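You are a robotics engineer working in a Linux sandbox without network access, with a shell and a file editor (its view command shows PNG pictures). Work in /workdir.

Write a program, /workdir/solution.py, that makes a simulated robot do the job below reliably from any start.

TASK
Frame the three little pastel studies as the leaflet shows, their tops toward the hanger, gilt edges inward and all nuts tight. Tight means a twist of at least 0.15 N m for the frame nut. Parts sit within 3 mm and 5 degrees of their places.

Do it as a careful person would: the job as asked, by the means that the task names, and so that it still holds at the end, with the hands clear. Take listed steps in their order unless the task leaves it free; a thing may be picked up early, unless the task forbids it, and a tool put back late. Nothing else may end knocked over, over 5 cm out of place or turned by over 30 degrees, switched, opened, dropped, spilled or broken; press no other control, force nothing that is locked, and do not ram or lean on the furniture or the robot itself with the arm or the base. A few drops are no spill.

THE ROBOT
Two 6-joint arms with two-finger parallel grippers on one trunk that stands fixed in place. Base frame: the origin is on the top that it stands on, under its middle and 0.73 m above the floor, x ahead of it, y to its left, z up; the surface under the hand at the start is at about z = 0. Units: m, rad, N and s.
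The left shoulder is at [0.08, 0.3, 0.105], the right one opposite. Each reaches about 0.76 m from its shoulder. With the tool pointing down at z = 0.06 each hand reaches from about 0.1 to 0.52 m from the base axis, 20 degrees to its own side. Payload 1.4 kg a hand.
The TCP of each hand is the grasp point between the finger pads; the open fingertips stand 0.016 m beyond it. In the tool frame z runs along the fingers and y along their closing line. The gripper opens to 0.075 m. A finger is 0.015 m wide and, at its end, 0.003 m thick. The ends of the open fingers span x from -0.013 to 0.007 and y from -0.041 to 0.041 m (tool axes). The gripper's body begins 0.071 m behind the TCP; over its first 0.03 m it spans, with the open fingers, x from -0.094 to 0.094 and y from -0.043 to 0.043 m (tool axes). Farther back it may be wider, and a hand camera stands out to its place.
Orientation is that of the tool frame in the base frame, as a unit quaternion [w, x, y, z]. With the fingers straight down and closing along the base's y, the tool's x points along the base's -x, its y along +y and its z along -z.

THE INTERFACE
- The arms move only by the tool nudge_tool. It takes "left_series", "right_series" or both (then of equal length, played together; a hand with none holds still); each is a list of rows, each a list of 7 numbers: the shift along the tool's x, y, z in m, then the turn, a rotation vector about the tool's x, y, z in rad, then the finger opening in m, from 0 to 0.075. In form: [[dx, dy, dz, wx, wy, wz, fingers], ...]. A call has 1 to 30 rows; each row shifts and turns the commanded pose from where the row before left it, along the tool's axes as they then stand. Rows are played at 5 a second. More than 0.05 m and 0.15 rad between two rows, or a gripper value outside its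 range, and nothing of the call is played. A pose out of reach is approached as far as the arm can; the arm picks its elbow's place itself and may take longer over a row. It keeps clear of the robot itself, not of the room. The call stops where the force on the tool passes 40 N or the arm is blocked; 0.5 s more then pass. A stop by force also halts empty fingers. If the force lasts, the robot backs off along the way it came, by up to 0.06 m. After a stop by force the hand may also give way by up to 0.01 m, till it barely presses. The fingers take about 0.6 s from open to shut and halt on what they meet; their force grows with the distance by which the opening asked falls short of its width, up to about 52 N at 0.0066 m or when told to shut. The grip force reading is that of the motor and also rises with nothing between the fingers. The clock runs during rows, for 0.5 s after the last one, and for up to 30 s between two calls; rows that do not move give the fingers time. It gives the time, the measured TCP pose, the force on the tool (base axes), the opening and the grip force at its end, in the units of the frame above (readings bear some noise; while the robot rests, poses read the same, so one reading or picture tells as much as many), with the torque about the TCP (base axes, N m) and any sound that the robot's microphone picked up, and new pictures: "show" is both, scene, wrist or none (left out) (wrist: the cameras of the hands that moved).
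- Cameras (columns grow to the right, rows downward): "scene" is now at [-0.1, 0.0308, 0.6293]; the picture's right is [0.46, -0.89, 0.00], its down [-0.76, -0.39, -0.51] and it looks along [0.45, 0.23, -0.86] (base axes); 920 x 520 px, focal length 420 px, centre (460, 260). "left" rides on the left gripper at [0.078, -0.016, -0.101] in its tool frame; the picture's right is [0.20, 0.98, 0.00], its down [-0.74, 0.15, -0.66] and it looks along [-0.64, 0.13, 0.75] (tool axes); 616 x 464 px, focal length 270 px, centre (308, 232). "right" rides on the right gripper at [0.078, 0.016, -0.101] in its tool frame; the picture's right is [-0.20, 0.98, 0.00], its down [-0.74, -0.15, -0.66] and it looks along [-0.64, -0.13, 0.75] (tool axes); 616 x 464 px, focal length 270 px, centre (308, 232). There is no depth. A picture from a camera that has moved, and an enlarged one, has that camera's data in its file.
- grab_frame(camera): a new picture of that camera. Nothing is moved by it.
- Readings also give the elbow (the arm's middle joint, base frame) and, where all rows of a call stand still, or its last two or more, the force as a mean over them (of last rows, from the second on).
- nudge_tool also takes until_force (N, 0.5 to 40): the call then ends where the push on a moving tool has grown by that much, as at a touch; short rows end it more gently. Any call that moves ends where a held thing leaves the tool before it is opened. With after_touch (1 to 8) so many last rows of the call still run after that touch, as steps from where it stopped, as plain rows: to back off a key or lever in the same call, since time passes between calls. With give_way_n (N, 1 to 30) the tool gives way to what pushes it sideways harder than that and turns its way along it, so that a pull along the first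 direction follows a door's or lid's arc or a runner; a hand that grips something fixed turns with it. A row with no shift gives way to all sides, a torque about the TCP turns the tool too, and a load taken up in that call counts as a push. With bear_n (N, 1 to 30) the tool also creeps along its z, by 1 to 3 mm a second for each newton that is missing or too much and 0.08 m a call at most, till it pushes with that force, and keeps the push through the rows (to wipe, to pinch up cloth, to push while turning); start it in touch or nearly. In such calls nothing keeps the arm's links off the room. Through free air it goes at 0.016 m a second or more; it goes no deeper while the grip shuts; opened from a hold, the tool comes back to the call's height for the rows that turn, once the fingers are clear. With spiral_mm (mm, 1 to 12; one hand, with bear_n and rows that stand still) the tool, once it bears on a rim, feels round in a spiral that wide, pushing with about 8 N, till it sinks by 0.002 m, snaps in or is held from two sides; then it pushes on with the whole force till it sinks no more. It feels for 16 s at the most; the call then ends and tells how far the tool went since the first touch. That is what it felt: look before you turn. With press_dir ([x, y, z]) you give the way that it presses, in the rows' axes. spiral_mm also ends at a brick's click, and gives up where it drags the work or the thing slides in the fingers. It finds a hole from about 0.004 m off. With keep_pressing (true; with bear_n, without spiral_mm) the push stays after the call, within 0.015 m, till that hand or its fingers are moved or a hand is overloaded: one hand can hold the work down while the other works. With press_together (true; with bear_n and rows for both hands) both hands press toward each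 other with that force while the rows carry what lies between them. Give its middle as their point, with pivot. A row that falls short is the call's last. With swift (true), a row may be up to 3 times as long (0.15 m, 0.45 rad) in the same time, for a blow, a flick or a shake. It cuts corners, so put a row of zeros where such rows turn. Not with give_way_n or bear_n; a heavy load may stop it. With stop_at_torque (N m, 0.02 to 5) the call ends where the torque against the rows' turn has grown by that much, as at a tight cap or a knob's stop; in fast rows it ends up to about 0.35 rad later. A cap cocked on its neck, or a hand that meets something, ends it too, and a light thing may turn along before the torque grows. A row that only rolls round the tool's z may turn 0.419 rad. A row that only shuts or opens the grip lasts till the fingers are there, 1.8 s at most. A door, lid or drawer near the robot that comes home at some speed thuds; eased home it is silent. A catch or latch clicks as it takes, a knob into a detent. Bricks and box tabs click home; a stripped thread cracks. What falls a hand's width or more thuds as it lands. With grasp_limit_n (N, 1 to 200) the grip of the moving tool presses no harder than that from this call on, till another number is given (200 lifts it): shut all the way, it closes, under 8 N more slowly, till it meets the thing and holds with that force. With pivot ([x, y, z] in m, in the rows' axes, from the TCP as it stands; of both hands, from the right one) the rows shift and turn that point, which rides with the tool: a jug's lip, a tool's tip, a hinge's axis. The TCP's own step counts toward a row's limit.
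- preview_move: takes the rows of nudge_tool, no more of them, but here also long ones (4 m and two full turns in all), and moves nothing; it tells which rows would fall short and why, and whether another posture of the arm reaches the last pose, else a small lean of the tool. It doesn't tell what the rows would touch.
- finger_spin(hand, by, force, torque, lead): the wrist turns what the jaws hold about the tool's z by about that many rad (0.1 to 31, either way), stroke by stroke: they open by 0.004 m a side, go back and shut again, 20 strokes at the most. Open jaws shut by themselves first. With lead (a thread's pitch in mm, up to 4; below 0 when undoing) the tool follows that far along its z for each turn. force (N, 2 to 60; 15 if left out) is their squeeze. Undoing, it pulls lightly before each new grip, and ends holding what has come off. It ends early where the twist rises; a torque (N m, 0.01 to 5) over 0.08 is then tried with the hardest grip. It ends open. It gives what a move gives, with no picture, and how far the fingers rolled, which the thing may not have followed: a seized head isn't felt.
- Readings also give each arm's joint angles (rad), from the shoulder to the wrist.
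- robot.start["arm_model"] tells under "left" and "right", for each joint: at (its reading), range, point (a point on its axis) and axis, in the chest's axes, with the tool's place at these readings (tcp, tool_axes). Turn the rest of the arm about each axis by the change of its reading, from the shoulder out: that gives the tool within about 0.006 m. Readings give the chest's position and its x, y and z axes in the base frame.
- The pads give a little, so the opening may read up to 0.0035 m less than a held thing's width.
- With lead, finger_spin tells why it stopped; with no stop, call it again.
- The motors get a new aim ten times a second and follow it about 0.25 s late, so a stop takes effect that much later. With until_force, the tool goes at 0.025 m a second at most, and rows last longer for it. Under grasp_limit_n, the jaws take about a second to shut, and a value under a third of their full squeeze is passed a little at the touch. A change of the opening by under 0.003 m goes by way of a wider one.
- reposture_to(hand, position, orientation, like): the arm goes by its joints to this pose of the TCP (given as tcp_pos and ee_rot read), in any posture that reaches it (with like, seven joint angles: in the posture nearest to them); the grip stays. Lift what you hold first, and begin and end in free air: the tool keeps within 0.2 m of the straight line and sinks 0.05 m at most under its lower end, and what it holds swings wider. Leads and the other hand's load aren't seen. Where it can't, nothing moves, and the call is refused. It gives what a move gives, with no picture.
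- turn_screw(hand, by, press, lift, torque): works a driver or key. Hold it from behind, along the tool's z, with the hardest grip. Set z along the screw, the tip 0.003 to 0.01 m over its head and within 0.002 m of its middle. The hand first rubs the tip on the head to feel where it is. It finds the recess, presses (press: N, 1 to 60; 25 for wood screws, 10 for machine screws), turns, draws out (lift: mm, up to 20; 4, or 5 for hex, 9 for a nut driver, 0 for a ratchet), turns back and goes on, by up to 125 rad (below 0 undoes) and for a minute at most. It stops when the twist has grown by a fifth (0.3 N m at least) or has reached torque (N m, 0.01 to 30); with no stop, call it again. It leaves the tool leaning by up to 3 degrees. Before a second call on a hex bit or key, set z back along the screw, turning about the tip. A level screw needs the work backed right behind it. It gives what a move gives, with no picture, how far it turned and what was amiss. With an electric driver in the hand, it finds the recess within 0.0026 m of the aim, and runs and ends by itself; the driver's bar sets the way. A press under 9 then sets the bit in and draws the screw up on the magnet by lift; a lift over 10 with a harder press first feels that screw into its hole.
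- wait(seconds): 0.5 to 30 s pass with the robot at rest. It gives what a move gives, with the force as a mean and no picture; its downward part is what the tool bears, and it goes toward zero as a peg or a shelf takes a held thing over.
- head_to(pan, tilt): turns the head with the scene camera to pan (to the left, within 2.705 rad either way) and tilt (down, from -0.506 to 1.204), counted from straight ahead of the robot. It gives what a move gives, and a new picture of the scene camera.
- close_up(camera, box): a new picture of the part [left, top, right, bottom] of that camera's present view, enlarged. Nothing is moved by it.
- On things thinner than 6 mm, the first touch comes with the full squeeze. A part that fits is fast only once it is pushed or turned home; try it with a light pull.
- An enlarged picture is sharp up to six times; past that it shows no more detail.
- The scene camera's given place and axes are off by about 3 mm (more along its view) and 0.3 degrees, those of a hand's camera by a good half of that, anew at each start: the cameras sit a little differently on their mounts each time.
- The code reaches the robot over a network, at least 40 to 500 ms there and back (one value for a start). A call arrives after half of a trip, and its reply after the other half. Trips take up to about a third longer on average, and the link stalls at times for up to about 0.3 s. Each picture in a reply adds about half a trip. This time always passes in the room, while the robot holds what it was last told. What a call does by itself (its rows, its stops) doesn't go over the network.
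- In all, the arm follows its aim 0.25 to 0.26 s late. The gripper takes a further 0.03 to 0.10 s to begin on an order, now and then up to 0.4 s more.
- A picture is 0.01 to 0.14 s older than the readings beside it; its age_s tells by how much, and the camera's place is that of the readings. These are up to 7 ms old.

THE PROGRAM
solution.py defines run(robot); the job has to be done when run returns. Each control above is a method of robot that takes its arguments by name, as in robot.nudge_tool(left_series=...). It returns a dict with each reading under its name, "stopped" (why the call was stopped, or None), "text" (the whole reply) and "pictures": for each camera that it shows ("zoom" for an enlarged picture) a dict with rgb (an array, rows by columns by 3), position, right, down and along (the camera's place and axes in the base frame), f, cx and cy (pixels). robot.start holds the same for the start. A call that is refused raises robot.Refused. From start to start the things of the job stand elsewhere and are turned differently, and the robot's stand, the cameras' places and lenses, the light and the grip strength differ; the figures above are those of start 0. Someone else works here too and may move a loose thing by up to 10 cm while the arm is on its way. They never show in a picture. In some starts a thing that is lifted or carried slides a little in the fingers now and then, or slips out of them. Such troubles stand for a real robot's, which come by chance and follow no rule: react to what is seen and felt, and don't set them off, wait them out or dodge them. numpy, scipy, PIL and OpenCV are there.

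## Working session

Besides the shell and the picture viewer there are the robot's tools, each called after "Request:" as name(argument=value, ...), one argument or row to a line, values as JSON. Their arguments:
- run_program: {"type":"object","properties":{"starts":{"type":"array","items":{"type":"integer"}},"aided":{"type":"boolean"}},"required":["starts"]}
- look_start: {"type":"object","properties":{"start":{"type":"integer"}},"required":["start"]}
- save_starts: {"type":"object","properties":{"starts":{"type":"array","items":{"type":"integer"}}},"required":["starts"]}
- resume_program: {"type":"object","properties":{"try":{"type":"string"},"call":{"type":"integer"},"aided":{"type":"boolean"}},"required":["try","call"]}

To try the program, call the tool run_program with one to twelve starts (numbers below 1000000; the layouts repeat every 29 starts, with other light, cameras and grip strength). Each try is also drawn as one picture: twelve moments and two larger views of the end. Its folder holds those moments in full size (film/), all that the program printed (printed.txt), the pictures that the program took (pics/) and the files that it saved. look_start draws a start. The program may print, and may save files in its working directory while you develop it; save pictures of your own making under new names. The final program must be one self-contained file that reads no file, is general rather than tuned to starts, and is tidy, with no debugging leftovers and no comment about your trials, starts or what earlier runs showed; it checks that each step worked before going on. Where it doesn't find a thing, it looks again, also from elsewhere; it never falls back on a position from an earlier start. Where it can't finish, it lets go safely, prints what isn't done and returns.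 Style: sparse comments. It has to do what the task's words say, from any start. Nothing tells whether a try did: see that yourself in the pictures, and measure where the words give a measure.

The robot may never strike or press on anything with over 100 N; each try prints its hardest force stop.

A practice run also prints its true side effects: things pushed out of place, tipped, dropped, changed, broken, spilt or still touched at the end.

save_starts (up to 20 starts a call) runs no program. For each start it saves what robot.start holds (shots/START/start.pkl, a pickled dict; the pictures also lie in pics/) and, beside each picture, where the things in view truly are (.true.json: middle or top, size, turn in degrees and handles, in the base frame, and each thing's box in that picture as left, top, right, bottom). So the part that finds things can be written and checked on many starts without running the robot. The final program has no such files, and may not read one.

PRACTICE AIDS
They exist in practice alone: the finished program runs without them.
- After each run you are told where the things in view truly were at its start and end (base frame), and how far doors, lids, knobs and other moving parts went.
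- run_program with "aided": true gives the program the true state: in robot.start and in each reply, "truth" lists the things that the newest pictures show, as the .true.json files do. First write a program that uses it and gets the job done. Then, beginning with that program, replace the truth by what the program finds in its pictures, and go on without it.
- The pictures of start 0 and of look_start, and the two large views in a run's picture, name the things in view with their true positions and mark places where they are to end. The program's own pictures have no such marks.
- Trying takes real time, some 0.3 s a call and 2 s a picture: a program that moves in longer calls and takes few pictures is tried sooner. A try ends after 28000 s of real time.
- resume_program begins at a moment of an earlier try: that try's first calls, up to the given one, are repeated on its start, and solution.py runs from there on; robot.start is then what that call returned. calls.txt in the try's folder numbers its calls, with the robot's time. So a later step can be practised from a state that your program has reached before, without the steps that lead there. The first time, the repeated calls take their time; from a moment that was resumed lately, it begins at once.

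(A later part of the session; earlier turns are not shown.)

```bash
cd /workdir; sed -n 940,1400p /tmp/clean.py
```

```text
            found += [tumbled(views, trial, others) for trial in trials(spots, z != heights[0], count // 2)]
    if body.shape is GLAZING and len(heights) > 1:
        for trial in trials(tilted_sheets(overhead, heights[0]), True, 2 * count):
            fit(views, [trial], others + [trial], {trial: loose(8 * MM, 4 * DEG)}, 8 * MM, 300)
            found.append(trial)
    found = [b for b in found if b.support > (0.76 if b.askew and body.shape in (NUT, GLAZING) else 0.6)
             and b.seen > 0.12 * b.shape.weight.sum() and (b.shape is TUMBLED_NUT or plausible(b))]
    return sorted(found, key=conviction, reverse=True)


# ---------------------------------------------------------------- knowing and moving the hand

class Trouble(Exception):
    pass


def gaps(A, B):
    """gap for arrays of poses that differ little."""
    R = B[..., :3, :3] @ np.swapaxes(A[..., :3, :3], -1, -2)
    skew = (R - np.swapaxes(R, -1, -2))[..., [2, 0, 1], [1, 2, 0]] / 2
    return np.concatenate([B[..., :3, 3] - A[..., :3, 3], skew], -1)


class Calibration:
    """Learns where the hand truly is from its camera: joint offsets, a shift, and the camera's seat."""
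    SIGMA = np.r_[np.array([1, 1.5, 1.5, 3.5, 3, 3]) * DEG, [20 * MM] * 3, [1.5 * MM] * 3, [0.2 * DEG] * 3]
    PLAY = np.array([0.3, 0.6, 1.3, 0.9, 0.5, 0.7]) * DEG

    def __init__(self, chain, q):
        self.chain, self.x = chain, np.zeros(15)
        self.looks, self.miss, self.shunned = [], np.zeros(6), []
        self.learn(q, chain.pose(q), loose(2.5 * MM, 30 * DEG))

    def model(self, x, q):
        M = self.chain.pose(q + x[:6])
        M[..., :3, 3] += x[6:9]
        return M @ frame(turn(x[12:]), x[9:12])

    def slopes(self, q):
        M = self.model(self.x, q)
        return np.stack([gaps(M, self.model(self.x + step, q)) for step in np.eye(15) * 1e-5], -1) / 1e-5

    def learn(self, q, pose, cov):
        self.looks.append((q, pose, np.linalg.inv(cov + loose(0.6 * MM, 0.15 * DEG))))
        qs, poses, weights = (np.array(column) for column in zip(*self.looks))
        crowd = np.exp(-norm(qs[:, None] - qs) ** 2 / 0.01).sum(1)
        for _ in range(4):
            J, miss = self.slopes(qs), gaps(self.model(self.x, qs), poses)
            surprise = np.einsum('ni,nij,nj->n', miss, weights, miss)
            W = weights / (crowd * np.sqrt(1 + surprise / 12))[:, None, None]
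            self.cov = np.linalg.inv(np.einsum('nia,nij,njb->ab', J, W, J, optimize=True) + np.diag(self.SIGMA ** -2))
            self.x = self.x + self.cov @ (np.einsum('nia,nij,nj->a', J, W, miss, optimize=True) - self.x / self.SIGMA ** 2)
        self.miss = gap(self.model(self.x, q), pose)
        self.miss *= min(1, 6 * MM / max(norm(self.miss[:3]), 1e-9))

    def near_miss(self, q):
        """What the model missed at the last look, as far as it still holds at q."""
        return self.miss * np.exp(-norm(q - self.looks[-1][0]) ** 2 / 0.5)

    def pose(self, q):
        return moved(self.model(self.x, q), self.near_miss(q))

    def offsets(self, q):
        """By how much the true joint angles differ from those read."""
        return self.chain.joints(self.model(self.x, q))[0] - q

    def doubt(self, q):
        J = self.slopes(q)
        return 2 * J @ self.cov @ J.T + J[:, :6] * self.PLAY ** 2 @ J[:, :6].T + loose(1.2 * MM, 0.3 * DEG)

    def solve(self, M):
        M = M @ inv(frame(turn(self.x[12:]), self.x[9:12]))
        M[..., :3, 3] -= self.x[6:9]
        q, stretch = self.chain.joints(M)
        return q - self.x[:6], np.minimum(stretch, self.chain.stretch(q - self.x[:6]))

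    def joints(self, M):
        return self.solve(moved(M, -self.near_miss(self.solve(M)[0])))[0]

    def ease(self, M):
        """For poses M: 1 well within reach, 0 at its limit, below 0 beyond."""
        q, stretch = self.solve(M)
        room = np.minimum(self.chain.room(q), self.chain.room(q + self.x[:6]))
        limits = (room - 2.5 * DEG) / (12 * DEG), (stretch - 6 * MM) / (25 * MM), self.self_room(q) / (20 * MM)
        return np.minimum(np.min(limits, 0), 1)

    def self_room(self, q):
        """The hand's room toward the robot itself, less near the postures in which the robot has refused to go on."""
        return self.chain.self_room(q) - 10 * MM - sum(15 * MM * np.exp(-norm(q - bad) ** 2 / 0.3) for bad in self.shunned)


class Hand:
    """The left arm. Its poses are true ones; q are joint angles as the motors read them."""

    def __init__(self, robot):
        self.robot, self.chain = robot, Chain(robot.start)
        self.note(robot.start)
        self.rebase()
        self.body, self.opening = Body(None, self.command, 'hand'), 75 * MM
        self.calibration = Calibration(self.chain, self.q)
        self.lens = self.find_lens(robot.start['pictures']['left'])

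    def find_lens(self, picture):
        """Where the camera truly sits on the hand, as its picture of the open fingers tells."""
        given = inv(self.pose) @ camera_pose(picture)
        seat, outline = Body(None, given), Body(make_finger_outline(), np.eye(4))
        fit([View(picture, seat)], [outline], [], {seat: loose(2.5 * MM, 0.1 * DEG)}, 9 * MM, 1500)
        return seat.pose if outline.support > 0.75 else given

    @property
    def pose(self):
        return self.body.pose

    def note(self, reply):
        read = self.chain.pose(np.array(reply['left_joint angles'])[JOINTS])
        read[:3, 3] = reply['left_tcp_pos']
        self.q = self.chain.joints(read)[0]
        self.width, self.force = reply['left_grip_width'], np.array(reply['left_force'])
        self.torque = np.array(reply['left_ft_torque'])

    def update(self, reply):
        self.note(reply)
        self.body.pose = self.calibration.pose(self.q)
        return reply

    def play(self, path, opening=None, step=35 * MM, still=0, **options):
        """Commands the joint angles of path one after the other; returns why it stopped, if it did."""
        if opening is not None:
            self.opening = float(np.clip(opening, 0, 75 * MM))
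        aims, angle = [self.aim], 0.4 if options.get('swift') else 0.125
        for q, step in zip(path, np.broadcast_to(step, len(path))):
            q = self.chain.within(q)
            line = np.linspace(aims[-1], q, 9)
            d = gaps(self.chain.pose(line[:-1]), self.chain.pose(line[1:]))
            count = int(8 * max(norm(d[:, :3]).max() / step, norm(d[:, 3:]).max() / min(angle, 40 * angle * step))) + 1
            # The joints' offsets follow a change of posture only slowly.
            count = max(count, min(int(np.abs(np.diff(self.calibration.offsets(line), axis=0)).max() * 8 / DEG), 25))
            aims += list(np.linspace(aims[-1], q, count + 1)[1:])
        aims += aims[-1:] * still
        for k in range(1, len(aims), 30):
            rows = []
            for self.aim in aims[k:k + 30]:
                M = inv(self.command) @ self.chain.pose(self.aim)
                row = np.r_[M[:3, 3], turn_of(M[:3, :3]), self.opening].round(4)
                self.command = self.command @ frame(turn(row[3:6]), row[:3])
                rows.append(row.tolist())
            reply = self.update(self.robot.nudge_tool(left_series=rows, **options))
            if reply['stopped'] or 'out of reach' in reply['text']:
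                self.rebase()
                self.calibration.shunned += [self.q] * ("robot's body" in reply['text'])
                return reply['stopped'] or 'out of reach'

    def rebase(self):
        self.aim, self.command, self.trim = self.q, self.chain.pose(self.q), np.zeros(6)

    def resync(self, tolerance):
        """In free air the arm is where the robot has it commanded; tells whether that was not the aim."""
        off = np.abs(self.q - self.aim).max() > tolerance
        if off:
            self.rebase()
        return off

    def must(self, path, opening=None, **options):
        stop = self.play(path, opening, **options)
        if stop:
            raise Trouble(f'the arm stopped: {stop}')

    def go(self, poses, opening=None, **options):
        self.must([self.calibration.joints(M) + self.trim for M in poses], opening, **options)

    def grip(self, opening, **options):
        self.must([], opening, still=1, **options)

    def settle(self, goal, marks, tolerance, rise=0.0, calls=9):
        """Sinks by rise onto goal in short steps, trimming the aim till the points marks (in the hand) are there."""
        for k in range(calls):
            left = max(rise - (k + 1) * 2 * MM, 0)
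            q = self.calibration.joints(raised(goal, left))
            self.must([q + self.trim], step=10 * MM)
            self.trim = np.clip(self.trim + 0.6 * (q - self.q), -3 * DEG, 3 * DEG)
            miss = carry(self.pose, marks) - carry(goal, marks)
            if not left and norm(miss[:, :2]).max() < tolerance and np.abs(miss[:, 2]).max() < tolerance + 1 * MM:
                break
        return norm(miss[:, :2]).max()

    def lumps(self):
        """What of the arm may stand in a camera's way."""
        q = self.q + self.calibration.x[:6]
        centres = self.chain.points(q)
        centres = np.vstack([centres, centres[3] - 0.08 * (spin(2, -q[0]) @ spin(1, q[1:4].sum()))[:, 0]])
        ball = np.vstack([np.eye(3), -np.eye(3), unit(np.array(list(itertools.product(both(1), repeat=3)), float))])
        links = [Solid(np.vstack([a + ra * ball, b + rb * ball])) for a, b, ra, rb in
                 zip(centres, centres[1:], (0.05, 0.065, 0.05, 0.04), (0.065, 0.05, 0.05, 0.04))]
        return [(self.body, fingers(self.width) + [PALM, LENS, STRUT, WRIST], 6 * MM), (Body(None, np.eye(4)), links, 0.01)]


# ---------------------------------------------------------------- keeping track of the table

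KIT = [(BACK, '')] + [(shape, '') for shape in (LONG_SPACER, LONG_MOULDING, SHORT_MOULDING, SHORT_SPACER) for _ in range(2)]
KIT += [(STUDY, name) for name in PAINTINGS] + [(GLAZING, '')] + [(NUT, '')] * 4
PARKING = np.array([-57, 18, 72, 72, 90, 0]) * DEG
HEAD_VIEWS = [(0.25, 0.85), (0.1, 0.75), (0.45, 0.95)]
SWAY = np.array([[0, 0, 0], [1, 0, 0], [-1, 0, 0], [0, 1, 0], [0, -1, 0], [0.7, 0.7, 0], [-0.7, -0.7, 0],
                 [0.7, -0.7, 0], [-0.7, 0.7, 0], [0, 0, 0]])
RISES = np.array([10, 20, 33, 47]) * MM
WHITE_SPOTS = np.array([[x, y, BOARD] for x in (-108, -37, 37, 108) for y in range(-50, 51, 10)]) * MM


class Bench:
    """Where everything is, as the head's and the hand's camera tell."""

    def __init__(self, robot):
        self.robot, self.hand = robot, Hand(robot)
        self.parts = [Body(shape, None, name) for shape, name in KIT]
        self.back, self.leaflet, self.rest = self.parts[0], Body(LEAFLET, None), Body(REST, None)
        self.head = self.wide = self.white = self.held = self.area = None

    def known(self, without=()):
        return [b for b in self.parts + [self.leaflet, self.rest] if b.local is not None and b not in without]

    def spare(self):
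        return [b for b in self.parts[1:] if not b.seated]

    def corners(self):
        return np.vstack([carry(b.pose, b.shape.corners) for b in self.parts])

    def riders(self, body):
        return [b for b in self.known() if b.rides(body)]

    def agreement(self, body):
        """The support of body with what rides on it, and the share of it that was seen."""
        support, seen = agreement(self.riders(body))
        return support, seen / body.shape.weight.sum()

    def relief(self, *without):
        return Relief([b for b in self.known() if not any(b.rides(w) for w in without if w)], self.hand.chain.foot)

    def turn_head(self, pan, tilt):
        picture = self.robot.head_to(pan=pan, tilt=tilt)['pictures']['scene']
        self.head = Body(None, camera_pose(picture), 'head')
        self.wide = View(picture, self.head)

    def zoom(self, X, margin=12 * MM):
        """An enlarged picture of the points X by the head's camera."""
        uv = self.wide.project(np.vstack([X + margin * d for d in np.vstack([np.eye(3), -np.eye(3)])]))
        size = np.array(self.wide.rgb.shape[1::-1])
        half = size / 2 * np.clip((np.ptp(uv, axis=0) / size).max(), 1 / 6, 1)
        centre = np.clip((uv.min(0) + uv.max(0)) / 2, half, size - half)
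        reply = self.robot.close_up(camera='scene', box=[int(v) for v in np.r_[centre - half, centre + half]])
        return View(reply['pictures']['zoom'], self.head, blockers=self.hand.lumps())

    def wrist_view(self, picture=None):
        picture = picture or self.robot.grab_frame(camera='left')['pictures']['left']
        hand = self.hand
        return View(picture, hand.body, hand.lens, [(hand.body, fingers(hand.width) + [PALM], 2 * MM)])

    def tiles(self):
        (near, far), sides = TABLE
        cuts = np.linspace(near + 0.04, far - 0.02, 4)
        return [self.zoom(np.array([[x, y * 0.85, 0.02] for x in ends for y in sides])) for ends in zip(cuts, cuts[1:])]

    def find(self, views, wanted, rises=()):
        """Searches the whole table for the bodies wanted, also that much higher up; returns those that it doesn't find."""
        for b in wanted:
            b.parent, b.local, b.shape = None, None, NUT if b.shape is TUMBLED_NUT else b.shape
        overhead = Overhead(views, [b for b in [self.leaflet] if b.local is not None])
        for (shape, name), group in itertools.groupby(wanted, lambda b: (b.shape, b.name)):
            group = list(group)
            if shape is STUDY and self.white is None:
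                continue
            heights = [MAT + REST.size[2] * (shape is GLAZING)] + [MAT + rise for rise in rises]
            for trial in search(overhead, group[0], self.known([self.rest]), heights, self.white, 6 + 2 * len(group)):
                foreign = self.area is not None and self.inside(trial.pose[:3, 3]) < -0.1
                if group and not foreign and not clashes(trial, self.known([self.rest]), views):
                    body = group.pop(0)
                    body.askew = trial.askew or abs(trial.pose[2, 3] - heights[0]) > 2.5 * MM
                    body.shape, body.pose = trial.shape, trial.pose
            if shape is BACK and not group:
                self.white = colour_at(views, carry(self.back.pose, WHITE_SPOTS), [])
        return [b for b in wanted if b.local is None]

    def strays(self, views):
        """Corrects the poses of the loose things; returns those that the views don't show near where they were."""
        things = [b for b in [self.back] + self.spare() if b.local is not None]
        before = [b.local for b in things]
        fit(views, self.known([self.leaflet]), self.known(), {b: lying(1.5 * MM, 0.7 * DEG) for b in things}, 4 * MM)
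        for b, local in zip(things, before):
            support, share = self.agreement(b)
            if support < 0.75 or share < 0.2:
                b.local = local
        return [b for b in things if self.polish(b, views, 1.0) < 0.55]

    def recover(self, views, lost):
        """Finds and measures the parts lost, which may lie on other things; returns those still missing."""
        missing = self.find(views, lost, RISES)
        for b in lost:
            if b.local is not None and not b.askew:
                b.local[2, 3] = MAT + REST.size[2] * (b.shape is GLAZING)
                self.refit(b, lying(3 * MM, 1 * DEG), views, 5 * MM)
                self.polish(b, views)
        return missing

    def question(self, part):
        """Searches afresh for a part that may lie otherwise than is thought."""
        kept = part.shape, part.parent, part.local
        if self.recover(self.tiles(), [part]):
            part.shape, part.parent, part.local = kept

    def survey_again(self):
        """With the arm out of the way, searches for whatever is lost or has moved; returns what stays missing."""
        for attempt, (pan, tilt) in enumerate(HEAD_VIEWS[:1] + HEAD_VIEWS[::-1]):
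            if attempt:
                self.turn_head(pan, tilt)
            views = self.tiles()
            if attempt:
                fit(views, self.known([self.leaflet]), self.known(), {self.head: loose(4 * MM, 0.35 * DEG)}, 12 * MM, 1000)
            strays = self.strays(views)
            if self.back in strays:
                whole = Body(merged(self.back, [b for b in self.parts if b.seated]), None)
                found = search(Overhead(views, [self.leaflet]), whole, [self.leaflet], [MAT])
                self.back.pose = flat(*found[0].pose[:2, 3], MAT, yaw_of(found[0].pose)) if found else self.back.pose
                strays = self.strays(views)
            missing = self.recover(views, [b for b in self.spare() if b in strays or b.local is None])
            if not missing and self.back not in strays:
                break
        if self.back in strays:
            raise Trouble('the frame is not found')
        return missing

    def lay_out(self, views, group):
        """Finds a group of parts lying flat, and trues the head's camera by them; returns those missing."""
        missing = self.find(views, group)
        found = [b for b in self.parts if b.local is not None]
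        for b in found:
            b.local[2, 3], b.askew = MAT + REST.size[2] * (b.shape is GLAZING), False
        priors = {b: lying(6 * MM, 2 * DEG) for b in found}
        fit(views, found, self.known(), {self.head: loose(4 * MM, 0.35 * DEG), **priors}, 5 * MM)
        return missing

    def first_survey(self):
        start_q, start_view = self.hand.q, self.wrist_view(self.robot.start['pictures']['left'])
        self.hand.play([PARKING])
        for pan, tilt in HEAD_VIEWS:
            self.turn_head(pan, tilt)
            views = self.tiles()
            for b in self.parts:
                b.local = None
            missing = self.find([self.wide], [self.leaflet]) or self.lay_out(views, self.parts[:-5]) or self.lay_out(views, self.parts[-5:])
            if not missing:
                break
        else:
            raise Trouble('not found: ' + ', '.join(b.name for b in missing))
        for b in self.parts:
            self.polish(b, views)
        fit([self.wide], [self.leaflet], [self.leaflet], {self.leaflet: lying(6 * MM, 1 * DEG)}, 12 * MM, 200)
        self.rest.pose = raised(next(b for b in self.parts if b.shape is GLAZING).pose, -REST.size[2])
        self.refit(self.rest, lying(4 * MM, 1.5 * DEG), views, 8 * MM)
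        self.mark_area()
        q, self.hand.q = self.hand.q, start_q
        self.look(views=[start_view])
        self.hand.q = q
        self.hand.body.pose = self.hand.calibration.pose(q)

    def mark_area(self):
        """The parts were laid out within a rectangle that is square to the leaflet; there is mat all over it."""
        axes = about_z(yaw_of(self.leaflet.pose))[:2, :2]
        corners = self.corners()[:, :2] @ axes
        self.area = axes, corners.min(0), corners.max(0)

    def inside(self, X):
        """How far the points X are within that rectangle."""
        axes, low, high = self.area
        return np.minimum(X[..., :2] @ axes - low, high - X[..., :2] @ axes).min(-1)

    def look(self, free=None, views=None):
        """Fits the hand, and the bodies in free {body: covariance}, to views; the first is by the hand's camera."""
        hand, free = self.hand, free or {}
        views = views or [self.wrist_view()]
        parts = self.known([self.leaflet])
        still = [b for b in parts if not b.rides(hand.body)]
        doubt = hand.calibration.doubt(hand.q)
        reach = min(3.5 * np.sqrt(doubt[:3, :3].trace() / 3 + doubt[3:, 3:].trace() * 0.003), 35 * MM)
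        for way in SWAY:  # a lone nut is found only from nearby
            hand.body.pose = hand.calibration.pose(hand.q)
            hand.body.pose = moved(hand.pose, views[0].pose[:3, :3] @ way * 9 * MM)
            cov = fit(views[:1], still, self.known(), {hand.body: doubt}, reach, int(reach / MM) ** 2 * 6)
            support, seen = agreement(still)
            if support > 0.75 or seen > 70:
                break
        if free:
            doubt = np.linalg.inv(np.linalg.inv(25 * cov + loose(1 * MM, 0.3 * DEG)) + np.linalg.inv(doubt))
            spread = max(np.sqrt(c[0, 0] + c[5, 5] * b.shape.size[0] ** 2 / 4) for b, c in free.items())
            reach = np.clip(2.5 * spread, 4 * MM, 30 * MM)
            cov = fit(views, parts, self.known(), {hand.body: doubt, **free}, reach, int(reach / MM) ** 2 * 10)
        support, seen = agreement(still)
        if support > 0.65 and seen > 25:
            hand.calibration.learn(hand.q, hand.pose, cov[:6, :6])
        hand.body.pose = hand.calibration.pose(hand.q)
        return support, cov

    def refit(self, body, doubt, views, reach):
        fit(views, self.riders(body), self.known(), {body: doubt}, reach, int(reach / MM) ** 2 * 10)

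    def polish(self, body, views, unseen=0.0):
        """Tries farther off for a body that has matched poorly. Returns its support, or unseen if it is hidden."""
        before, (support, share) = body.local, self.agreement(body)
        if support < 0.82:
            self.refit(body, lying(7 * MM, 2.5 * DEG), views, 16 * MM)
            better, shown = self.agreement(body)
            if better > max(support + 0.08, 0.7) and shown > 0.15:
                return better
            body.local = before
        return support if share > 0.1 else unseen

    def study(self, body, doubt, unseen=0.0):
        """Fits body to pictures by both cameras; tells whether they bear it out."""
        views = [self.wrist_view(), self.zoom(carry(body.pose, body.shape.corners))]
        self.look({body: doubt}, views)
        return body is self.held or self.polish(body, views, unseen) > 0.55


# ---------------------------------------------------------------- where parts go and how to hold them

DOWN = np.diag([-1.0, 1.0, -1.0])
FINGER_END = np.array([[6, 0, 17], [-3, 0, 17], [-14, 0, 2]]) * MM
PAD = np.array([0, 0, 10 * MM])
BACK_OFF = frame(None, [0, 0, -32 * MM])
BITE, SHEET_OPENING, SHEET_TILT = 18 * MM, 28 * MM, 4 * DEG
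NUT_OPENING, STROKE = 38 * MM, np.arange(119, -120, -7) * DEG
RIM_MIDDLE, NUT_LEANS = 9 * MM * UP, np.array([0, 57, 90, 180]) * DEG


class Slot:
    """A place on the back. entry is the height over it at which the part first meets its guide."""

    def __init__(self, stage, shape, x, y, z, yaw, entry, name=''):
        self.stage, self.shape, self.name, self.entry = stage, shape, name or shape.name, entry * MM
        turns = range(0, 360, {NUT: 20, LONG_SPACER: 180, SHORT_SPACER: 180, GLAZING: 180}.get(shape, 360))
        self.poses = np.array([flat(x * MM, y * MM, z * MM, (yaw + t) * DEG) for t in turns])
        self.part, self.tight, self.turns = None, shape is not NUT, 0.0

    @property
    def done(self):
        return self.part is not None and self.tight

    @property
    def ledge(self):
        """The height at which the part may catch on the end of the studs' thread."""
        return self.entry - (STUD_TOP - THREAD_END) * MM


def make_slots():
    slots = [Slot(0, STUDY, x, 0, BOARD - POCKET_DEPTH, 0, POCKET_DEPTH, name) for name, x in POCKETS.items()]
    slots += [Slot(1, LONG_SPACER, 0, y, BOARD, 0, STUD_TOP - BOARD) for y in both(68)]
    slots += [Slot(2, SHORT_SPACER, x, 0, BOARD, 90, PIN_TOP - BOARD) for x in both(125)]
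    slots += [Slot(3, GLAZING, 0, 0, 30, 0, STUD_TOP - 30)]
    slots += [Slot(4, LONG_MOULDING, 0, y, 33, 180 * (y > 0), STUD_TOP - 33) for y in both(68)]
    slots += [Slot(5, SHORT_MOULDING, x, 0, 33, np.sign(x) * 90, STUD_TOP - 40) for x in both(125)]
    return slots + [Slot(6, NUT, x, y, 47, 0, STUD_TOP - 47) for x, y in STUDS]
```

```bash
cd /workdir; sed -n 1400,1850p /tmp/clean.py
```

```text
def girth(shape):
    return shape.size[{STUDY: 0, GLAZING: 2}.get(shape, 1)]


def marks_of(shape):
    """The points of a part that have to meet their places."""
    return shape.holes if len(shape.holes) else shape.corners[shape.corners[:, 2] == 0]


def sole_of(shape):
    """Points that cover a part's footprint, just off the ground."""
    return np.unique((part_skin(shape) * [1, 1, 0] / (4 * MM)).round(), axis=0) * 4 * MM + 3 * MM * UP


def hanging(pose, marks, heights):
    """pose, raised and tipped so that its marks are about that much higher."""
    z, along, across = np.linalg.lstsq(np.c_[np.ones(len(marks)), marks[:, :2]], heights, rcond=None)[0]
    return pose @ frame(turn([across, -along, 0]), z * UP)


def straddle(shape, yaw, along, pitch, roll=0.0):
    """The hand across a part, with the lower finger's end just over the part's underside."""
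    R = spin(0, roll) @ spin(1, pitch) @ DOWN
    lowest = (FINGER_END @ R.T)[:, 2].min() - abs(np.sin(roll)) * girth(shape) / 2
    p = np.array([along, 0, 0]) - R @ PAD
    p[2] = (4.5 * MM if shape in (STUDY, NUT) else 3 * MM) - lowest - abs(roll) * 15 * MM
    return flat(0, 0, 0, yaw) @ frame(R, p)


def astride(pose, yaw, pitch):
    """The hand across the rim of a nut that lies anyhow."""
    R = spin(2, yaw) @ spin(1, pitch) @ DOWN
    p = carry(pose, RIM_MIDDLE) - R @ [1.5 * MM, 0, 12 * MM]
    p[2] = max(p[2], carry(pose, NUT.corners)[:, 2].min() + 2.5 * MM - (FINGER_END @ R.T)[:, 2].min())
    return frame(R, p)


def pinch(yaw, along, slant, flip, tilt):
    """The hand on a long edge of the glazing, tilted along that edge."""
    edge = np.array([along, GLAZING.size[1] / 2, GLAZING.size[2] / 2])
    z, y = np.array([np.sin(slant), -np.cos(slant), 0]), UP * flip
    level = frame(np.c_[np.cross(y, z), y, z], edge + (BITE - FINGER_END[0, 2]) * z)
    return flat(0, 0, 0, yaw) @ swung(level, [tilt, 0, 0], edge + BITE / 2 * z)


class Grips:
    """Hand poses in a part's frame, as it is taken and as it is then held, and what speaks against each."""

    def __init__(self, taken, held, costs):
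        self.taken, self.held, self.costs = np.array(taken), np.array(held), np.array(costs)

    def __getitem__(self, some):
        return Grips(self.taken[some], self.held[some], self.costs[some])

    def best(self, count):
        return self[np.argsort(self.costs)[:count]]


@functools.lru_cache(None)
def grips(shape, dragging=False, askew=False):
    if shape is GLAZING:
        more = range(-90, 91, 15), range(-60, 61, 10), both(1), range(0, 36, 5)
        usual = range(-60, 61, 30), range(-40, 41, 10), both(1), range(15, 36, 5)
        options = np.array(list(itertools.product((0, 180), *(more if askew else usual))))
        poses = [[pinch(yaw * DEG, along * MM, slant * DEG, flip, t * DEG) for t in (tilt, 0)]
                 for yaw, along, slant, flip, tilt in options]
        return Grips(*zip(*poses), np.square(options / [1, 40, 50, 1, 30])[:, [1, 2, 4]].sum(1))
    if shape is STUDY:
        options = [(yaw, 0, pitch, roll) for yaw in (90, 270) for pitch in (-10, 0, 10) for roll in range(-12, 13, 3)]
    elif shape is NUT:
        pitches = range(-35, 36, 5) if dragging else range(-15, 16, 5)
        options = [(yaw, -pitch / 10, pitch, 0) for yaw in range(0, 360, 15) for pitch in pitches]
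    else:
        reach = shape.size[0] / MM / 2 - (37 if shape is LONG_MOULDING else 10)
        reach = reach if dragging else min(reach, 40)
        options = [(yaw, along, pitch, 0) for yaw in (0, 180) for along in np.linspace(-reach, reach, 11 if dragging else 7)
                   for pitch in range(-45, 46, 5)]
    poses = np.array([straddle(shape, yaw * DEG, along * MM, pitch * DEG, roll * DEG) for yaw, along, pitch, roll in options])
    costs = [(along / (150 if dragging else 40)) ** 2 + (pitch / 25) ** 2 + abs(roll) / 8 for _, along, pitch, roll in options]
    X = spread_over(poses, skin([PALM, LENS, STRUT], 8 * MM))
    return Grips(poses, poses, costs)[np.min([solid.distance(X) for solid in shape.solids], 0).min(1) > 5 * MM]


def awkward(part, options):
    """Whether part, with these grips open to it, had better be dragged elsewhere before it is taken up."""
    return part.shape is not GLAZING and options.costs.min(initial=np.inf) > 2.5


def releases(slot):
    """The poses on the back in which a part may be let go, and what speaks against each."""
    if slot.shape is STUDY:
        angles = np.array([s * a for a in range(4, 33, 4) for s in both(1)])
        corners = [np.array([-np.sign(a), 1, 0]) * STUDY.size / 2 for a in angles]
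        tips = [swung(np.eye(4), [-2.5 * DEG, -a * DEG, 0], corner) for a, corner in zip(angles, corners)]
        return slot.poses[0] @ tips, (np.abs(angles) - 4) / 20
    return slot.poses, np.zeros(len(slot.poses))


def tipped(held, angle, reach):
    """The glazing in its own frame, with the side of the hand at held lifted about a line that far beyond its middle."""
    side = np.sign(held[1, 3])
    return swung(np.eye(4), [side * angle, 0, 0], np.array([0, -side * reach, 0]))


def leaning(shape, held):
    """How a part goes on the studs: the glazing with its far edge first."""
    return tipped(held, SHEET_TILT, shape.holes[:, 1].max()) if shape is GLAZING else np.eye(4)


class Planner:
    def __init__(self, bench):
        self.bench, self.hand = bench, bench.hand
        self.rng, self.whim, self.tried = np.random.default_rng(1), 0.01, []

    def bearing(self, X):
        """The direction in which the arm's foot sees the points X."""
        away = X - self.hand.chain.foot
        return np.arctan2(away[..., 1], away[..., 0])

    def homeward(self, part):
        """A shift that brings a far part nearer to the arm's foot."""
        away = (part.pose[:3, 3] - self.hand.chain.foot) * [1, 1, 0]
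        return -unit(away) * np.clip(norm(away) - 0.5, 0, 0.1)

    def strain(self, *poses):
        """0 where the hand reaches all the poses with ease, infinite where it misses one."""
        ease = np.min([self.hand.calibration.ease(M) for M in poses], 0)
        return np.where(ease > 0, 2 * (1 - ease) ** 2, np.inf)

    def fits(self, relief, poses, opening):
        tips, rest = relief.hand(poses, opening)
        return (tips > -0.5 * MM) & (rest > 3 * MM)

    def opening_for(self, relief, pose, shape):
        """The widest sensible opening with which the hand gets to pose, or None."""
        for spare in (18 * MM, 12 * MM, 7 * MM):
            opening = SHEET_OPENING if shape is GLAZING else min(girth(shape) + spare, 75 * MM)
            if self.fits(relief, np.array([pose, pose @ BACK_OFF]), opening).all():
                return opening

    def takeable(self, part, dragging=False, without=None):
        """The grips that the arm reaches and has room for."""
        options = grips(part.shape, dragging, part.askew)
        picks = part.pose @ options.taken
        stale = sum(np.exp(-np.square(picks - M).sum((1, 2)) / 0.2 - (norm((picks - M)[:, :3, 3]) / 0.015) ** 2) for M in self.tried)
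        options = Grips(options.taken, options.held, options.costs + self.strain(picks, picks @ BACK_OFF) + stale)
        options = options[np.isfinite(options.costs)]
        if not len(options.costs):
            return options
        relief, picks = self.bench.relief(part, without), part.pose @ options.taken
        opening = SHEET_OPENING if part.shape is GLAZING else girth(part.shape) + 7 * MM
        return options[self.fits(relief, picks, opening) & self.fits(relief, picks @ BACK_OFF, opening)]

    def placings(self, slot, options, backs):
        """For each pose of the back, each release and each grip: the hand's pose and its cost."""
        places, costs = releases(slot)
        held = np.reshape([leaning(slot.shape, M) @ M for M in options.held], (-1, 4, 4))
        hands = backs[:, None, None] @ (places[:, None] @ held)
        return hands, self.strain(hands, raised(hands, slot.entry + 12 * MM)) + options.costs + costs[:, None]

    def placing(self, slot, part):
        """The best way to bring part to slot: cost, grip and the release on the back; or None."""
        options = self.takeable(part)
        if not len(options.costs):
            return None
        hands, costs = (v[0] for v in self.placings(slot, options, self.bench.back.pose[None]))
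        order = np.argsort(costs + self.whim * self.rng.random(costs.shape), axis=None)[:min(100, np.isfinite(costs).sum())]
        relief = self.bench.relief(part) if len(order) else None
        for r, g in zip(*np.unravel_index(order, costs.shape)):
            if self.fits(relief, raised(hands[r, g], 8 * MM * (part.shape is GLAZING)), girth(part.shape) + 6 * MM):
                return costs[r, g], options[g], releases(slot)[0][r] @ leaning(part.shape, options.held[g])

    def circling(self, slot, backs):
        """For each pose of the back: the upright hand at the nut in slot, turned step by step."""
        centres = (backs @ slot.poses[0])[:, :3, 3]
        hands = np.tile(straddle(NUT, 0, 0, 0), (len(backs), len(STROKE), 1, 1))
        hands[..., :3, :3] = spin(2, self.bearing(centres)[:, None] + STROKE) @ DOWN
        hands[..., :3, 3] += centres[:, None]
        return hands

    def stroke(self, slot):
        """The hand's poses for the longest good stroke that tightens the nut in slot; or None."""
        hands = self.circling(slot, self.bench.back.pose[None])[0]
        costs, relief = self.strain(hands, raised(hands, 20 * MM)), self.bench.relief(slot.part)
        tips, rest = relief.hand(hands, NUT_OPENING)
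        costs[(tips < 0) | (rest < 12 * MM)] = np.inf
        runs = [((costs[k:k + n] - 1.8).sum(), k, n) for n in range(12, 26) for k in range(len(hands) - n + 1)]
        cost, k, n = min(runs)
        return hands[k:k + n] if np.isfinite(cost) else None

    def poke(self, spot, part):
        """The best pose of the shut hand with its tip on spot, or None."""
        options = np.array(list(itertools.product(range(0, 360, 15), range(-55, 66, 5)))) * DEG
        poses = spin(2, self.bearing(spot)) @ spin(1, -options[:, 1]) @ spin(2, options[:, 0]) @ DOWN
        poses = np.array([frame(R) for R in poses])
        ends = spread_over(poses, hand_skin(0)[0])
        poses[:, :3, 3] = spot - np.take_along_axis(ends, ends[..., 2].argmin(1)[:, None, None], 1)[:, 0]
        costs = self.strain(poses, raised(poses, 20 * MM)) + options[:, 1] ** 2 + 0.2 * wrap(options[:, 0]) ** 2
        relief = self.bench.relief(part)
        for k in np.argsort(costs)[:min(60, np.isfinite(costs).sum())]:
            if self.fits(relief, raised(poses[k], 1 * MM), 0):
                return poses[k]

    def raking(self, nut):
        """How to draw a far nut nearer with the flat of a finger: the hand's pose behind it and the stroke; or None."""
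        relief, heights, ways = self.bench.relief(nut), carry(nut.pose, NUT.corners)[:, 2], []
        centre = np.r_[middle_of(nut)[:2], heights.min()]
        for angle, pitch, side, beyond in itertools.product(range(-60, 61, 10), range(46, 67, 4), both(1), (22, 14, 6)):
            heading = spin(2, self.bearing(centre) + angle * DEG)
            R = heading @ spin(1, -pitch * DEG) @ spin(2, side * np.pi / 2) @ DOWN
            tip = centre + heading @ [beyond * MM, 0, np.ptp(heights) - 1.4 * MM]
            pose = frame(R, tip - R @ [-1 * MM, side * 3 * MM, FINGER_END[0, 2]])
            cost = self.strain(pose, raised(pose, 15 * MM)) + (pitch / 25) ** 2 + (angle / 40) ** 2 - beyond / 2
            ways += [(cost - length / 40, pose, -length * MM * heading[:, 0]) for length in (70, 45, 25) if np.isfinite(cost)]
        for cost, pose, stroke in sorted(ways, key=lambda way: way[0]):
            soles = spread_over(between(flat(*centre), flat(*centre + stroke), 6 * MM), sole_of(NUT))
            hands = raised(between(moved(pose, stroke), pose), -5 * MM)
            if relief.above(soles).min() > 0 and self.fits(relief, hands, 0).all():
                return pose, stroke

    def righting(self, nut):
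        """How to turn a tumbled nut toward upright about the closing line: the grip and how it is to lie; or None."""
        relief, opening, pitches = self.bench.relief(nut), girth(NUT) + 12 * MM, np.arange(-45, 41, 5) * DEG
        cost_of = lambda M: np.where(self.fits(relief, M, opening), self.strain(M, M @ BACK_OFF), np.inf)
        heading, step = np.arctan2(nut.pose[1, 2], nut.pose[0, 2]), 15 if abs(nut.pose[2, 2]) > 0.87 else 180
        ways = []
        for yaw, pitch in itertools.product(heading + np.arange(0, 360, step) * DEG, pitches):
            pick = astride(nut.pose, yaw, pitch)
            cost = cost_of(pick)
            for last in pitches if np.isfinite(cost) else ():
                R = spin(1, last - pitch) @ spin(2, -yaw) @ nut.pose[:3, :3]
                off = np.abs(NUT_LEANS - lean_of(R))
                if off.min() < 17 * DEG:
                    ways.append((4 * off.argmin() + 8 * off.min() + cost + pitch ** 2 + last ** 2, inv(nut.pose) @ pick, R))
        swing = np.array([astride(np.eye(4), 0, pitch) for pitch in pitches[[0, -2]]])
        spots = np.array([flat(*self.hand.chain.foot[:2] + [x, y], MAT, yaw)
                          for x, y, yaw in self.rng.uniform([0.14, -0.19, 0], [0.5, 0.05, 2 * np.pi], (1500, 3))])
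        spots = spots[(self.bench.inside(spots[:, :3, 3]) > 0.03) & (relief.above(spread_over(spots, 0.04 * SWAY)) > -1 * MM)]
        strains = self.strain(spots[:, None] @ swing).sum(1)
        spots = spots[np.argsort(strains)[:60]]
        spots = spots[np.argsort(cost_of(spots[:, None] @ raised(swing, 3 * MM)).sum(1), kind='stable')[:10]]
        for _, grip, R in sorted(ways, key=lambda way: way[0])[:200]:
            for end in spots @ resting(NUT, R, np.zeros(3), 0):
                if np.isfinite(cost_of(end @ grip)):
                    return Grips(grip, grip, 0), end

    def rolling(self, bar):
        """How to tip a spacer over from its side: a grip on its upper half and how it is to be let go; or None."""
        options, relief = self.takeable(bar).best(30), self.bench.relief(bar)
        holds = raised(options.taken, 7 * MM)
        spots = np.array([flat(*self.hand.chain.foot[:2] + [x, y], MAT, yaw)
                          for x, y, yaw in self.rng.uniform([0.15, -0.4, 0], [0.65, 0.05, 2 * np.pi], (6000, 3))])
        ends, rolls = [], []
        for side, roll in itertools.product(both(1), (62, 54)):
            edge = np.array([0, side * girth(bar.shape) / 2, 0])
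            soles = spread_over(spots, np.vstack([sole_of(bar.shape), sole_of(bar.shape) + 2.5 * edge]))
            free = spots[(relief.above(soles) > 0) & (self.bench.inside(soles).min(1) > -10 * MM)][:100]
            ends += list(raised(free @ swung(np.eye(4), [-side * roll * DEG, 0, 0], edge), 1 * MM))
            rolls += [[roll]] * len(free)
        hands = np.reshape(ends, (-1, 1, 4, 4)) @ holds
        costs = self.strain(hands, raised(hands, 30 * MM)) + options.costs - np.reshape(rolls, (-1, 1)) / 8
        order = np.argsort(costs + self.whim * self.rng.random(costs.shape), axis=None)[:min(1500, np.isfinite(costs).sum())]
        for e, g in zip(*np.unravel_index(order, costs.shape)):
            drawn = moved(hands[e, g], hands[e, g, :3, 2] * [-32 * MM, -32 * MM, 0])
            if self.fits(relief, np.array([hands[e, g], drawn]), girth(bar.shape) + 3 * MM).all():
                return Grips(holds[g], holds[g], 0), ends[e]

    def slide_for(self, load, handles, worth, checked):
        """How to slide load to a better pose: the part to hold, the grip and the end pose; or None.

        worth rates many poses roughly, checked rates one with all that may stand in the way."""
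        relief, start, sole = self.bench.relief(load), load.pose, sole_of(load.shape)
        steps = self.rng.uniform(-1, 1, (6000, 3)) * [0.35, 0.2, 2.0] * self.rng.uniform(0, 1, (6000, 3)) ** 1.5
        ends = np.array([moved(start, [x, y, 0, 0, 0, a * (load.shape is not NUT)]) for x, y, a in steps])
        ends = ends[self.bench.inside(spread_over(ends, load.shape.corners)).min(1) > -10 * MM]
        ends = ends[self.bench.inside(ends[:, :3, 3]) > 20 * MM]
        ends = np.array(list(itertools.islice((M for M in ends if relief.above(carry(M, sole)) > 0), 700)) or [start])
        effort = np.array([norm(gap(start, M) * [1, 1, 0, 0, 0, load.shape.size[0] / 2]) for M in ends])
        rough, now = worth(ends), min(worth(start[None])[0], checked(start))
        choices = [(part, self.takeable(part, True)) for part in handles]
        best, tried = (0, None), 0
        for k in np.argsort(effort - rough):
            if rough[k] - effort[k] - now <= best[0] or tried > 25:
                break
            way = between(start, ends[k], 6 * MM)
            if relief.above(spread_over(way, sole), False).min() < 0:
                continue
            cost, part, grip = min((self.handle_for(load, part, options, way, relief) for part, options in choices),
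                                   key=lambda r: r[0])
            if rough[k] - effort[k] - now - 0.05 * cost > best[0]:
                tried += 1
                gain = min(rough[k], checked(ends[k])) - effort[k] - now - 0.05 * cost
                best = max(best, (gain, (part, grip, ends[k])), key=lambda r: r[0])
        return best[1]

    def handle_for(self, load, part, options, way, relief):
        """The best grip on part to lead load along way; one that has to twist little is better."""
        hands = way[::-4, None] @ (inv(load.pose) @ part.pose @ options.held)
        d, spread = gap(load.pose, way[-1]), norm(load.shape.size[:2]) / 3.6
        arms = hands[..., :3, 3] - way[::-4, None, :3, 3]
        twist = (spread ** 2 * d[5] - np.cross(arms, d[:3])[..., 2]) / np.hypot(norm(d[:3]), spread * d[5])
        costs = options.costs + self.strain(hands).max(0) + (np.abs(twist).max(0) / 0.06) ** 2
        for g in np.argsort(costs)[:min(12, np.isfinite(costs).sum())]:
            if self.fits(relief, hands[:, g], girth(part.shape) + 7 * MM).all():
                return costs[g], part, options[g]
        return np.inf, None, None

    def fetching(self, part, slots):
        """A slide that brings part to where it can be taken up for one of the slots."""
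        options = grips(part.shape)
        costs = np.min([self.placings(slot, options, self.bench.back.pose[None])[1][0].min(0) for slot in slots], 0)
        options = Grips(options.taken, options.held, costs) if np.isfinite(costs).any() else options
        options = options.best(40)
        relief, opening = self.bench.relief(part), girth(part.shape) + 12 * MM

        def worth(poses, checked=False):
            picks = poses[:, None] @ options.taken
            costs = self.strain(picks, picks @ BACK_OFF) + options.costs
            if checked:
                costs[~(self.fits(relief, picks, opening) & self.fits(relief, picks @ BACK_OFF, opening))] = np.inf
            cost, far = costs.min(1), norm(poses[:, :2, 3] - self.hand.chain.foot[:2])
            return np.where(np.isfinite(cost), 3 - 0.2 * np.minimum(cost, 8), -3 * np.abs(far - 0.35))

        return self.slide_for(part, [part], worth, lambda pose: worth(pose[None], True)[0])

    def shifting(self, slots, handles):
        """A slide of the back after which as many of the slots as may be can be filled, in their order."""
        bench, start = self.bench, self.bench.back.pose
        parts = {slot: [p for p in bench.spare() if p.name == slot.name] for slot in slots}
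        options = {part: self.takeable(part, without=bench.back) for part in bench.spare()}
        far = {part: self.takeable(part, True, bench.back) for part, some in options.items() if awkward(part, some)}
        outline = Relief([b for b in bench.parts if b.rides(bench.back)])

        def tally(cost_of):
            worth, alive = 0, True
            for _, group in itertools.groupby(slots, lambda slot: slot.stage):
                costs = np.array([cost_of(slot) for slot in group])
                worth = worth + (alive * np.isfinite(costs) * (1 - 0.08 * np.minimum(costs, 8))).sum(0)
                alive = alive & np.isfinite(costs).all(0)
                if not np.any(alive):
                    break
            return worth

        def blocked(part, some, backs):
            """For each pose of the back and each grip: whether the back is in the way of the hand or of what it drags."""
            X = spread_over(part.pose @ some.taken, hand_skin(30)[1])
            X = np.take_along_axis(X, np.argsort(X[..., 2])[:, :400:6, None], 1)
            if part in far:
                X = np.hstack([X, np.tile(carry(part.pose, sole_of(part.shape)[::20]), (len(X), 1, 1))])
                X = np.hstack([X + self.homeward(part) * share for share in (0, 0.5, 1)])
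            return np.array([outline.above(spread_over(start @ inv(M), X)) for M in backs]) < 2 * MM

        def rough_cost(slot, backs):
            if slot.shape is NUT:
                hands = self.circling(slot, backs)
                costs = np.sort(self.strain(hands, raised(hands, 20 * MM)))[:, :18].mean(1)
                if slot.part:
                    return costs
                hemmed = np.mean([blocked(p, some.best(20), backs).all(1) if len(some.costs) else np.zeros(len(backs))
                                  for p in parts[slot] for some in [far.get(p, options[p])]], 0)
                return np.where(hemmed < 1, costs + 4 * hemmed, np.inf)
            part = max(parts[slot], key=lambda p: len(options[p].costs))
            some = (grips(slot.shape) if part in far else options[part]).best(100)
            if not len(some.costs):
                return np.zeros(len(backs))
            costs = self.placings(slot, some, backs)[1].min(1)
            costs[blocked(part, far[part].best(20), backs).all(1) if part in far else blocked(part, some, backs)] = np.inf
            return costs.min(1, initial=np.inf)

        def draggable(part):
            some = self.takeable(part, True)
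            return len(some.costs) and not blocked(part, some, [bench.back.pose]).all() or part.shape is NUT and self.raking(part)

        def exact_cost(slot):
            if slot.shape is NUT:
                way = self.stroke(slot)
                return (25 - len(way)) / 6 if way is not None and (slot.part or any(map(draggable, parts[slot]))) else np.inf
            ways = [self.placing(slot, part) for part in parts[slot]]
            return min([np.inf] + [way[0] for way in ways if way] + [2.0 for p in parts[slot] if p in far and draggable(p)])

        def checked(back):
            bench.back.pose = back
            worth = tally(exact_cost)
            bench.back.pose = start
            return worth

        return self.slide_for(bench.back, handles, lambda backs: tally(lambda slot: rough_cost(slot, backs)), checked)

    def lifted(self, q, height):
        """The angles nearest to q that have the hand at least that high."""
        calibration, chain = self.hand.calibration, self.hand.chain
        M = calibration.model(calibration.x, q)
        M[2, 3] = max(M[2, 3], height)
        for _ in range(8):
            q, stretch = calibration.solve(M)
            M[:2, 3] += unit(M[:2, 3] - chain.foot[:2]) * (max(-calibration.self_room(q), 0) - max(9 * MM - stretch, 0))
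        offsets = calibration.x[:6]
        return np.clip(q, chain.low + 2 * DEG - np.minimum(offsets, 0), chain.high - 2 * DEG - np.maximum(offsets, 0))

    def headroom(self, relief, a, b, opening, closest, wide):
        """The least clearance of hand and load between the angles a and b; closest is allowed toward the robot itself."""
        calibration, load = self.hand.calibration, self.bench.held
        line = np.linspace(a, b, int(norm(b - a) / 0.035) + 2)
        if calibration.self_room(line).min() < closest:
            return -1.0
        poses = calibration.model(calibration.x, line)
        if wide:
            poses[:, 2, 3] -= 0.035 * norm(poses[:, :2, 3] - self.hand.chain.foot[:2]) ** 2  # the arm trails when lifting
        tips, rest = hand_skin(int(round(opening / MM)))
        near = tips if load is None else np.vstack([tips, carry(load.local, part_skin(load.shape))])
        near, rest = spread_over(poses, near), spread_over(poses, rest)
        strays = near[..., 2].min() - MAT - 10 * MM if wide else np.inf  # a flat part may have been moved into the way
        return min(relief.above(near, wide).min(), relief.above(rest).min(), strays)

    def route(self, goal, opening):
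        """Joint angles that lead over everything to the angles goal, as low as is safe."""
        calibration, start = self.hand.calibration, self.hand.q
        relief, best = self.bench.relief(self.bench.held), (-np.inf, None)
        closest = min(calibration.self_room(start), calibration.self_room(goal), 0) - 2 * MM
        middle = calibration.solve(frame(DOWN, self.hand.chain.foot + [0.28, -0.03, 0]))[0]
        middle[5] = (start[5] + goal[5]) / 2
        for detour in ([], [middle]):
            for height in np.arange(0.04, 0.22, 0.012):
                path = [start] + [self.lifted(q, height) for q in [start] + detour + [goal]] + [goal]
                ends = min(self.headroom(relief, a, b, opening, closest, False) for a, b in (path[:2], path[-2:]))
                room = min(self.headroom(relief, a, b, opening, closest, True) for a, b in zip(path[1:-2], path[2:-1]))
                room = min(room - 10 * MM, ends + 1 * MM)
                if room > 0:
                    return path[1:]
                best = max(best, (room, path[1:]), key=lambda r: r[0])
        if best[0] < -12 * MM:
            raise Trouble('no free way')
        return best[1]


# ---------------------------------------------------------------- the job

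SLIDE = np.diag([1.5 * MM, 0.4 * MM, 1 * MM, 0.3 * DEG, 4 * DEG, 0.3 * DEG]) ** 2
SAG = np.diag([0, 0, 4 * MM, 0, 0, 0]) ** 2
TWIST, NUT_RUN, PITCH = 0.22, 5 * MM, 0.8 * MM
OUTLOOKS = [(-14, 0.3, 0, 0), (-14, 0.27, -80, 0), (-14, 0.45, 0, 25), (-14, 0.35, 80, 0),
            (-10, 0.55, -10, 38), (-28, 0.5, -28, 32), (-35, 0.4, -35, 15), (-50, 0.28, -50, 0), (-14, 0.36, -90, 0)]
SEARCH = np.array([[x, y, 0] for x, y in ((0, 0), (0, 0), (0, 0), (1, 0), (-1, 0), (0, 1), (0, -1), (0, 0))]) * MM


class Job:
    def __init__(self, robot):
        self.bench = Bench(robot)
        self.hand, self.plan, self.slots = self.bench.hand, Planner(self.bench), make_slots()
        self.hold = self.origin = self.subject = None
```

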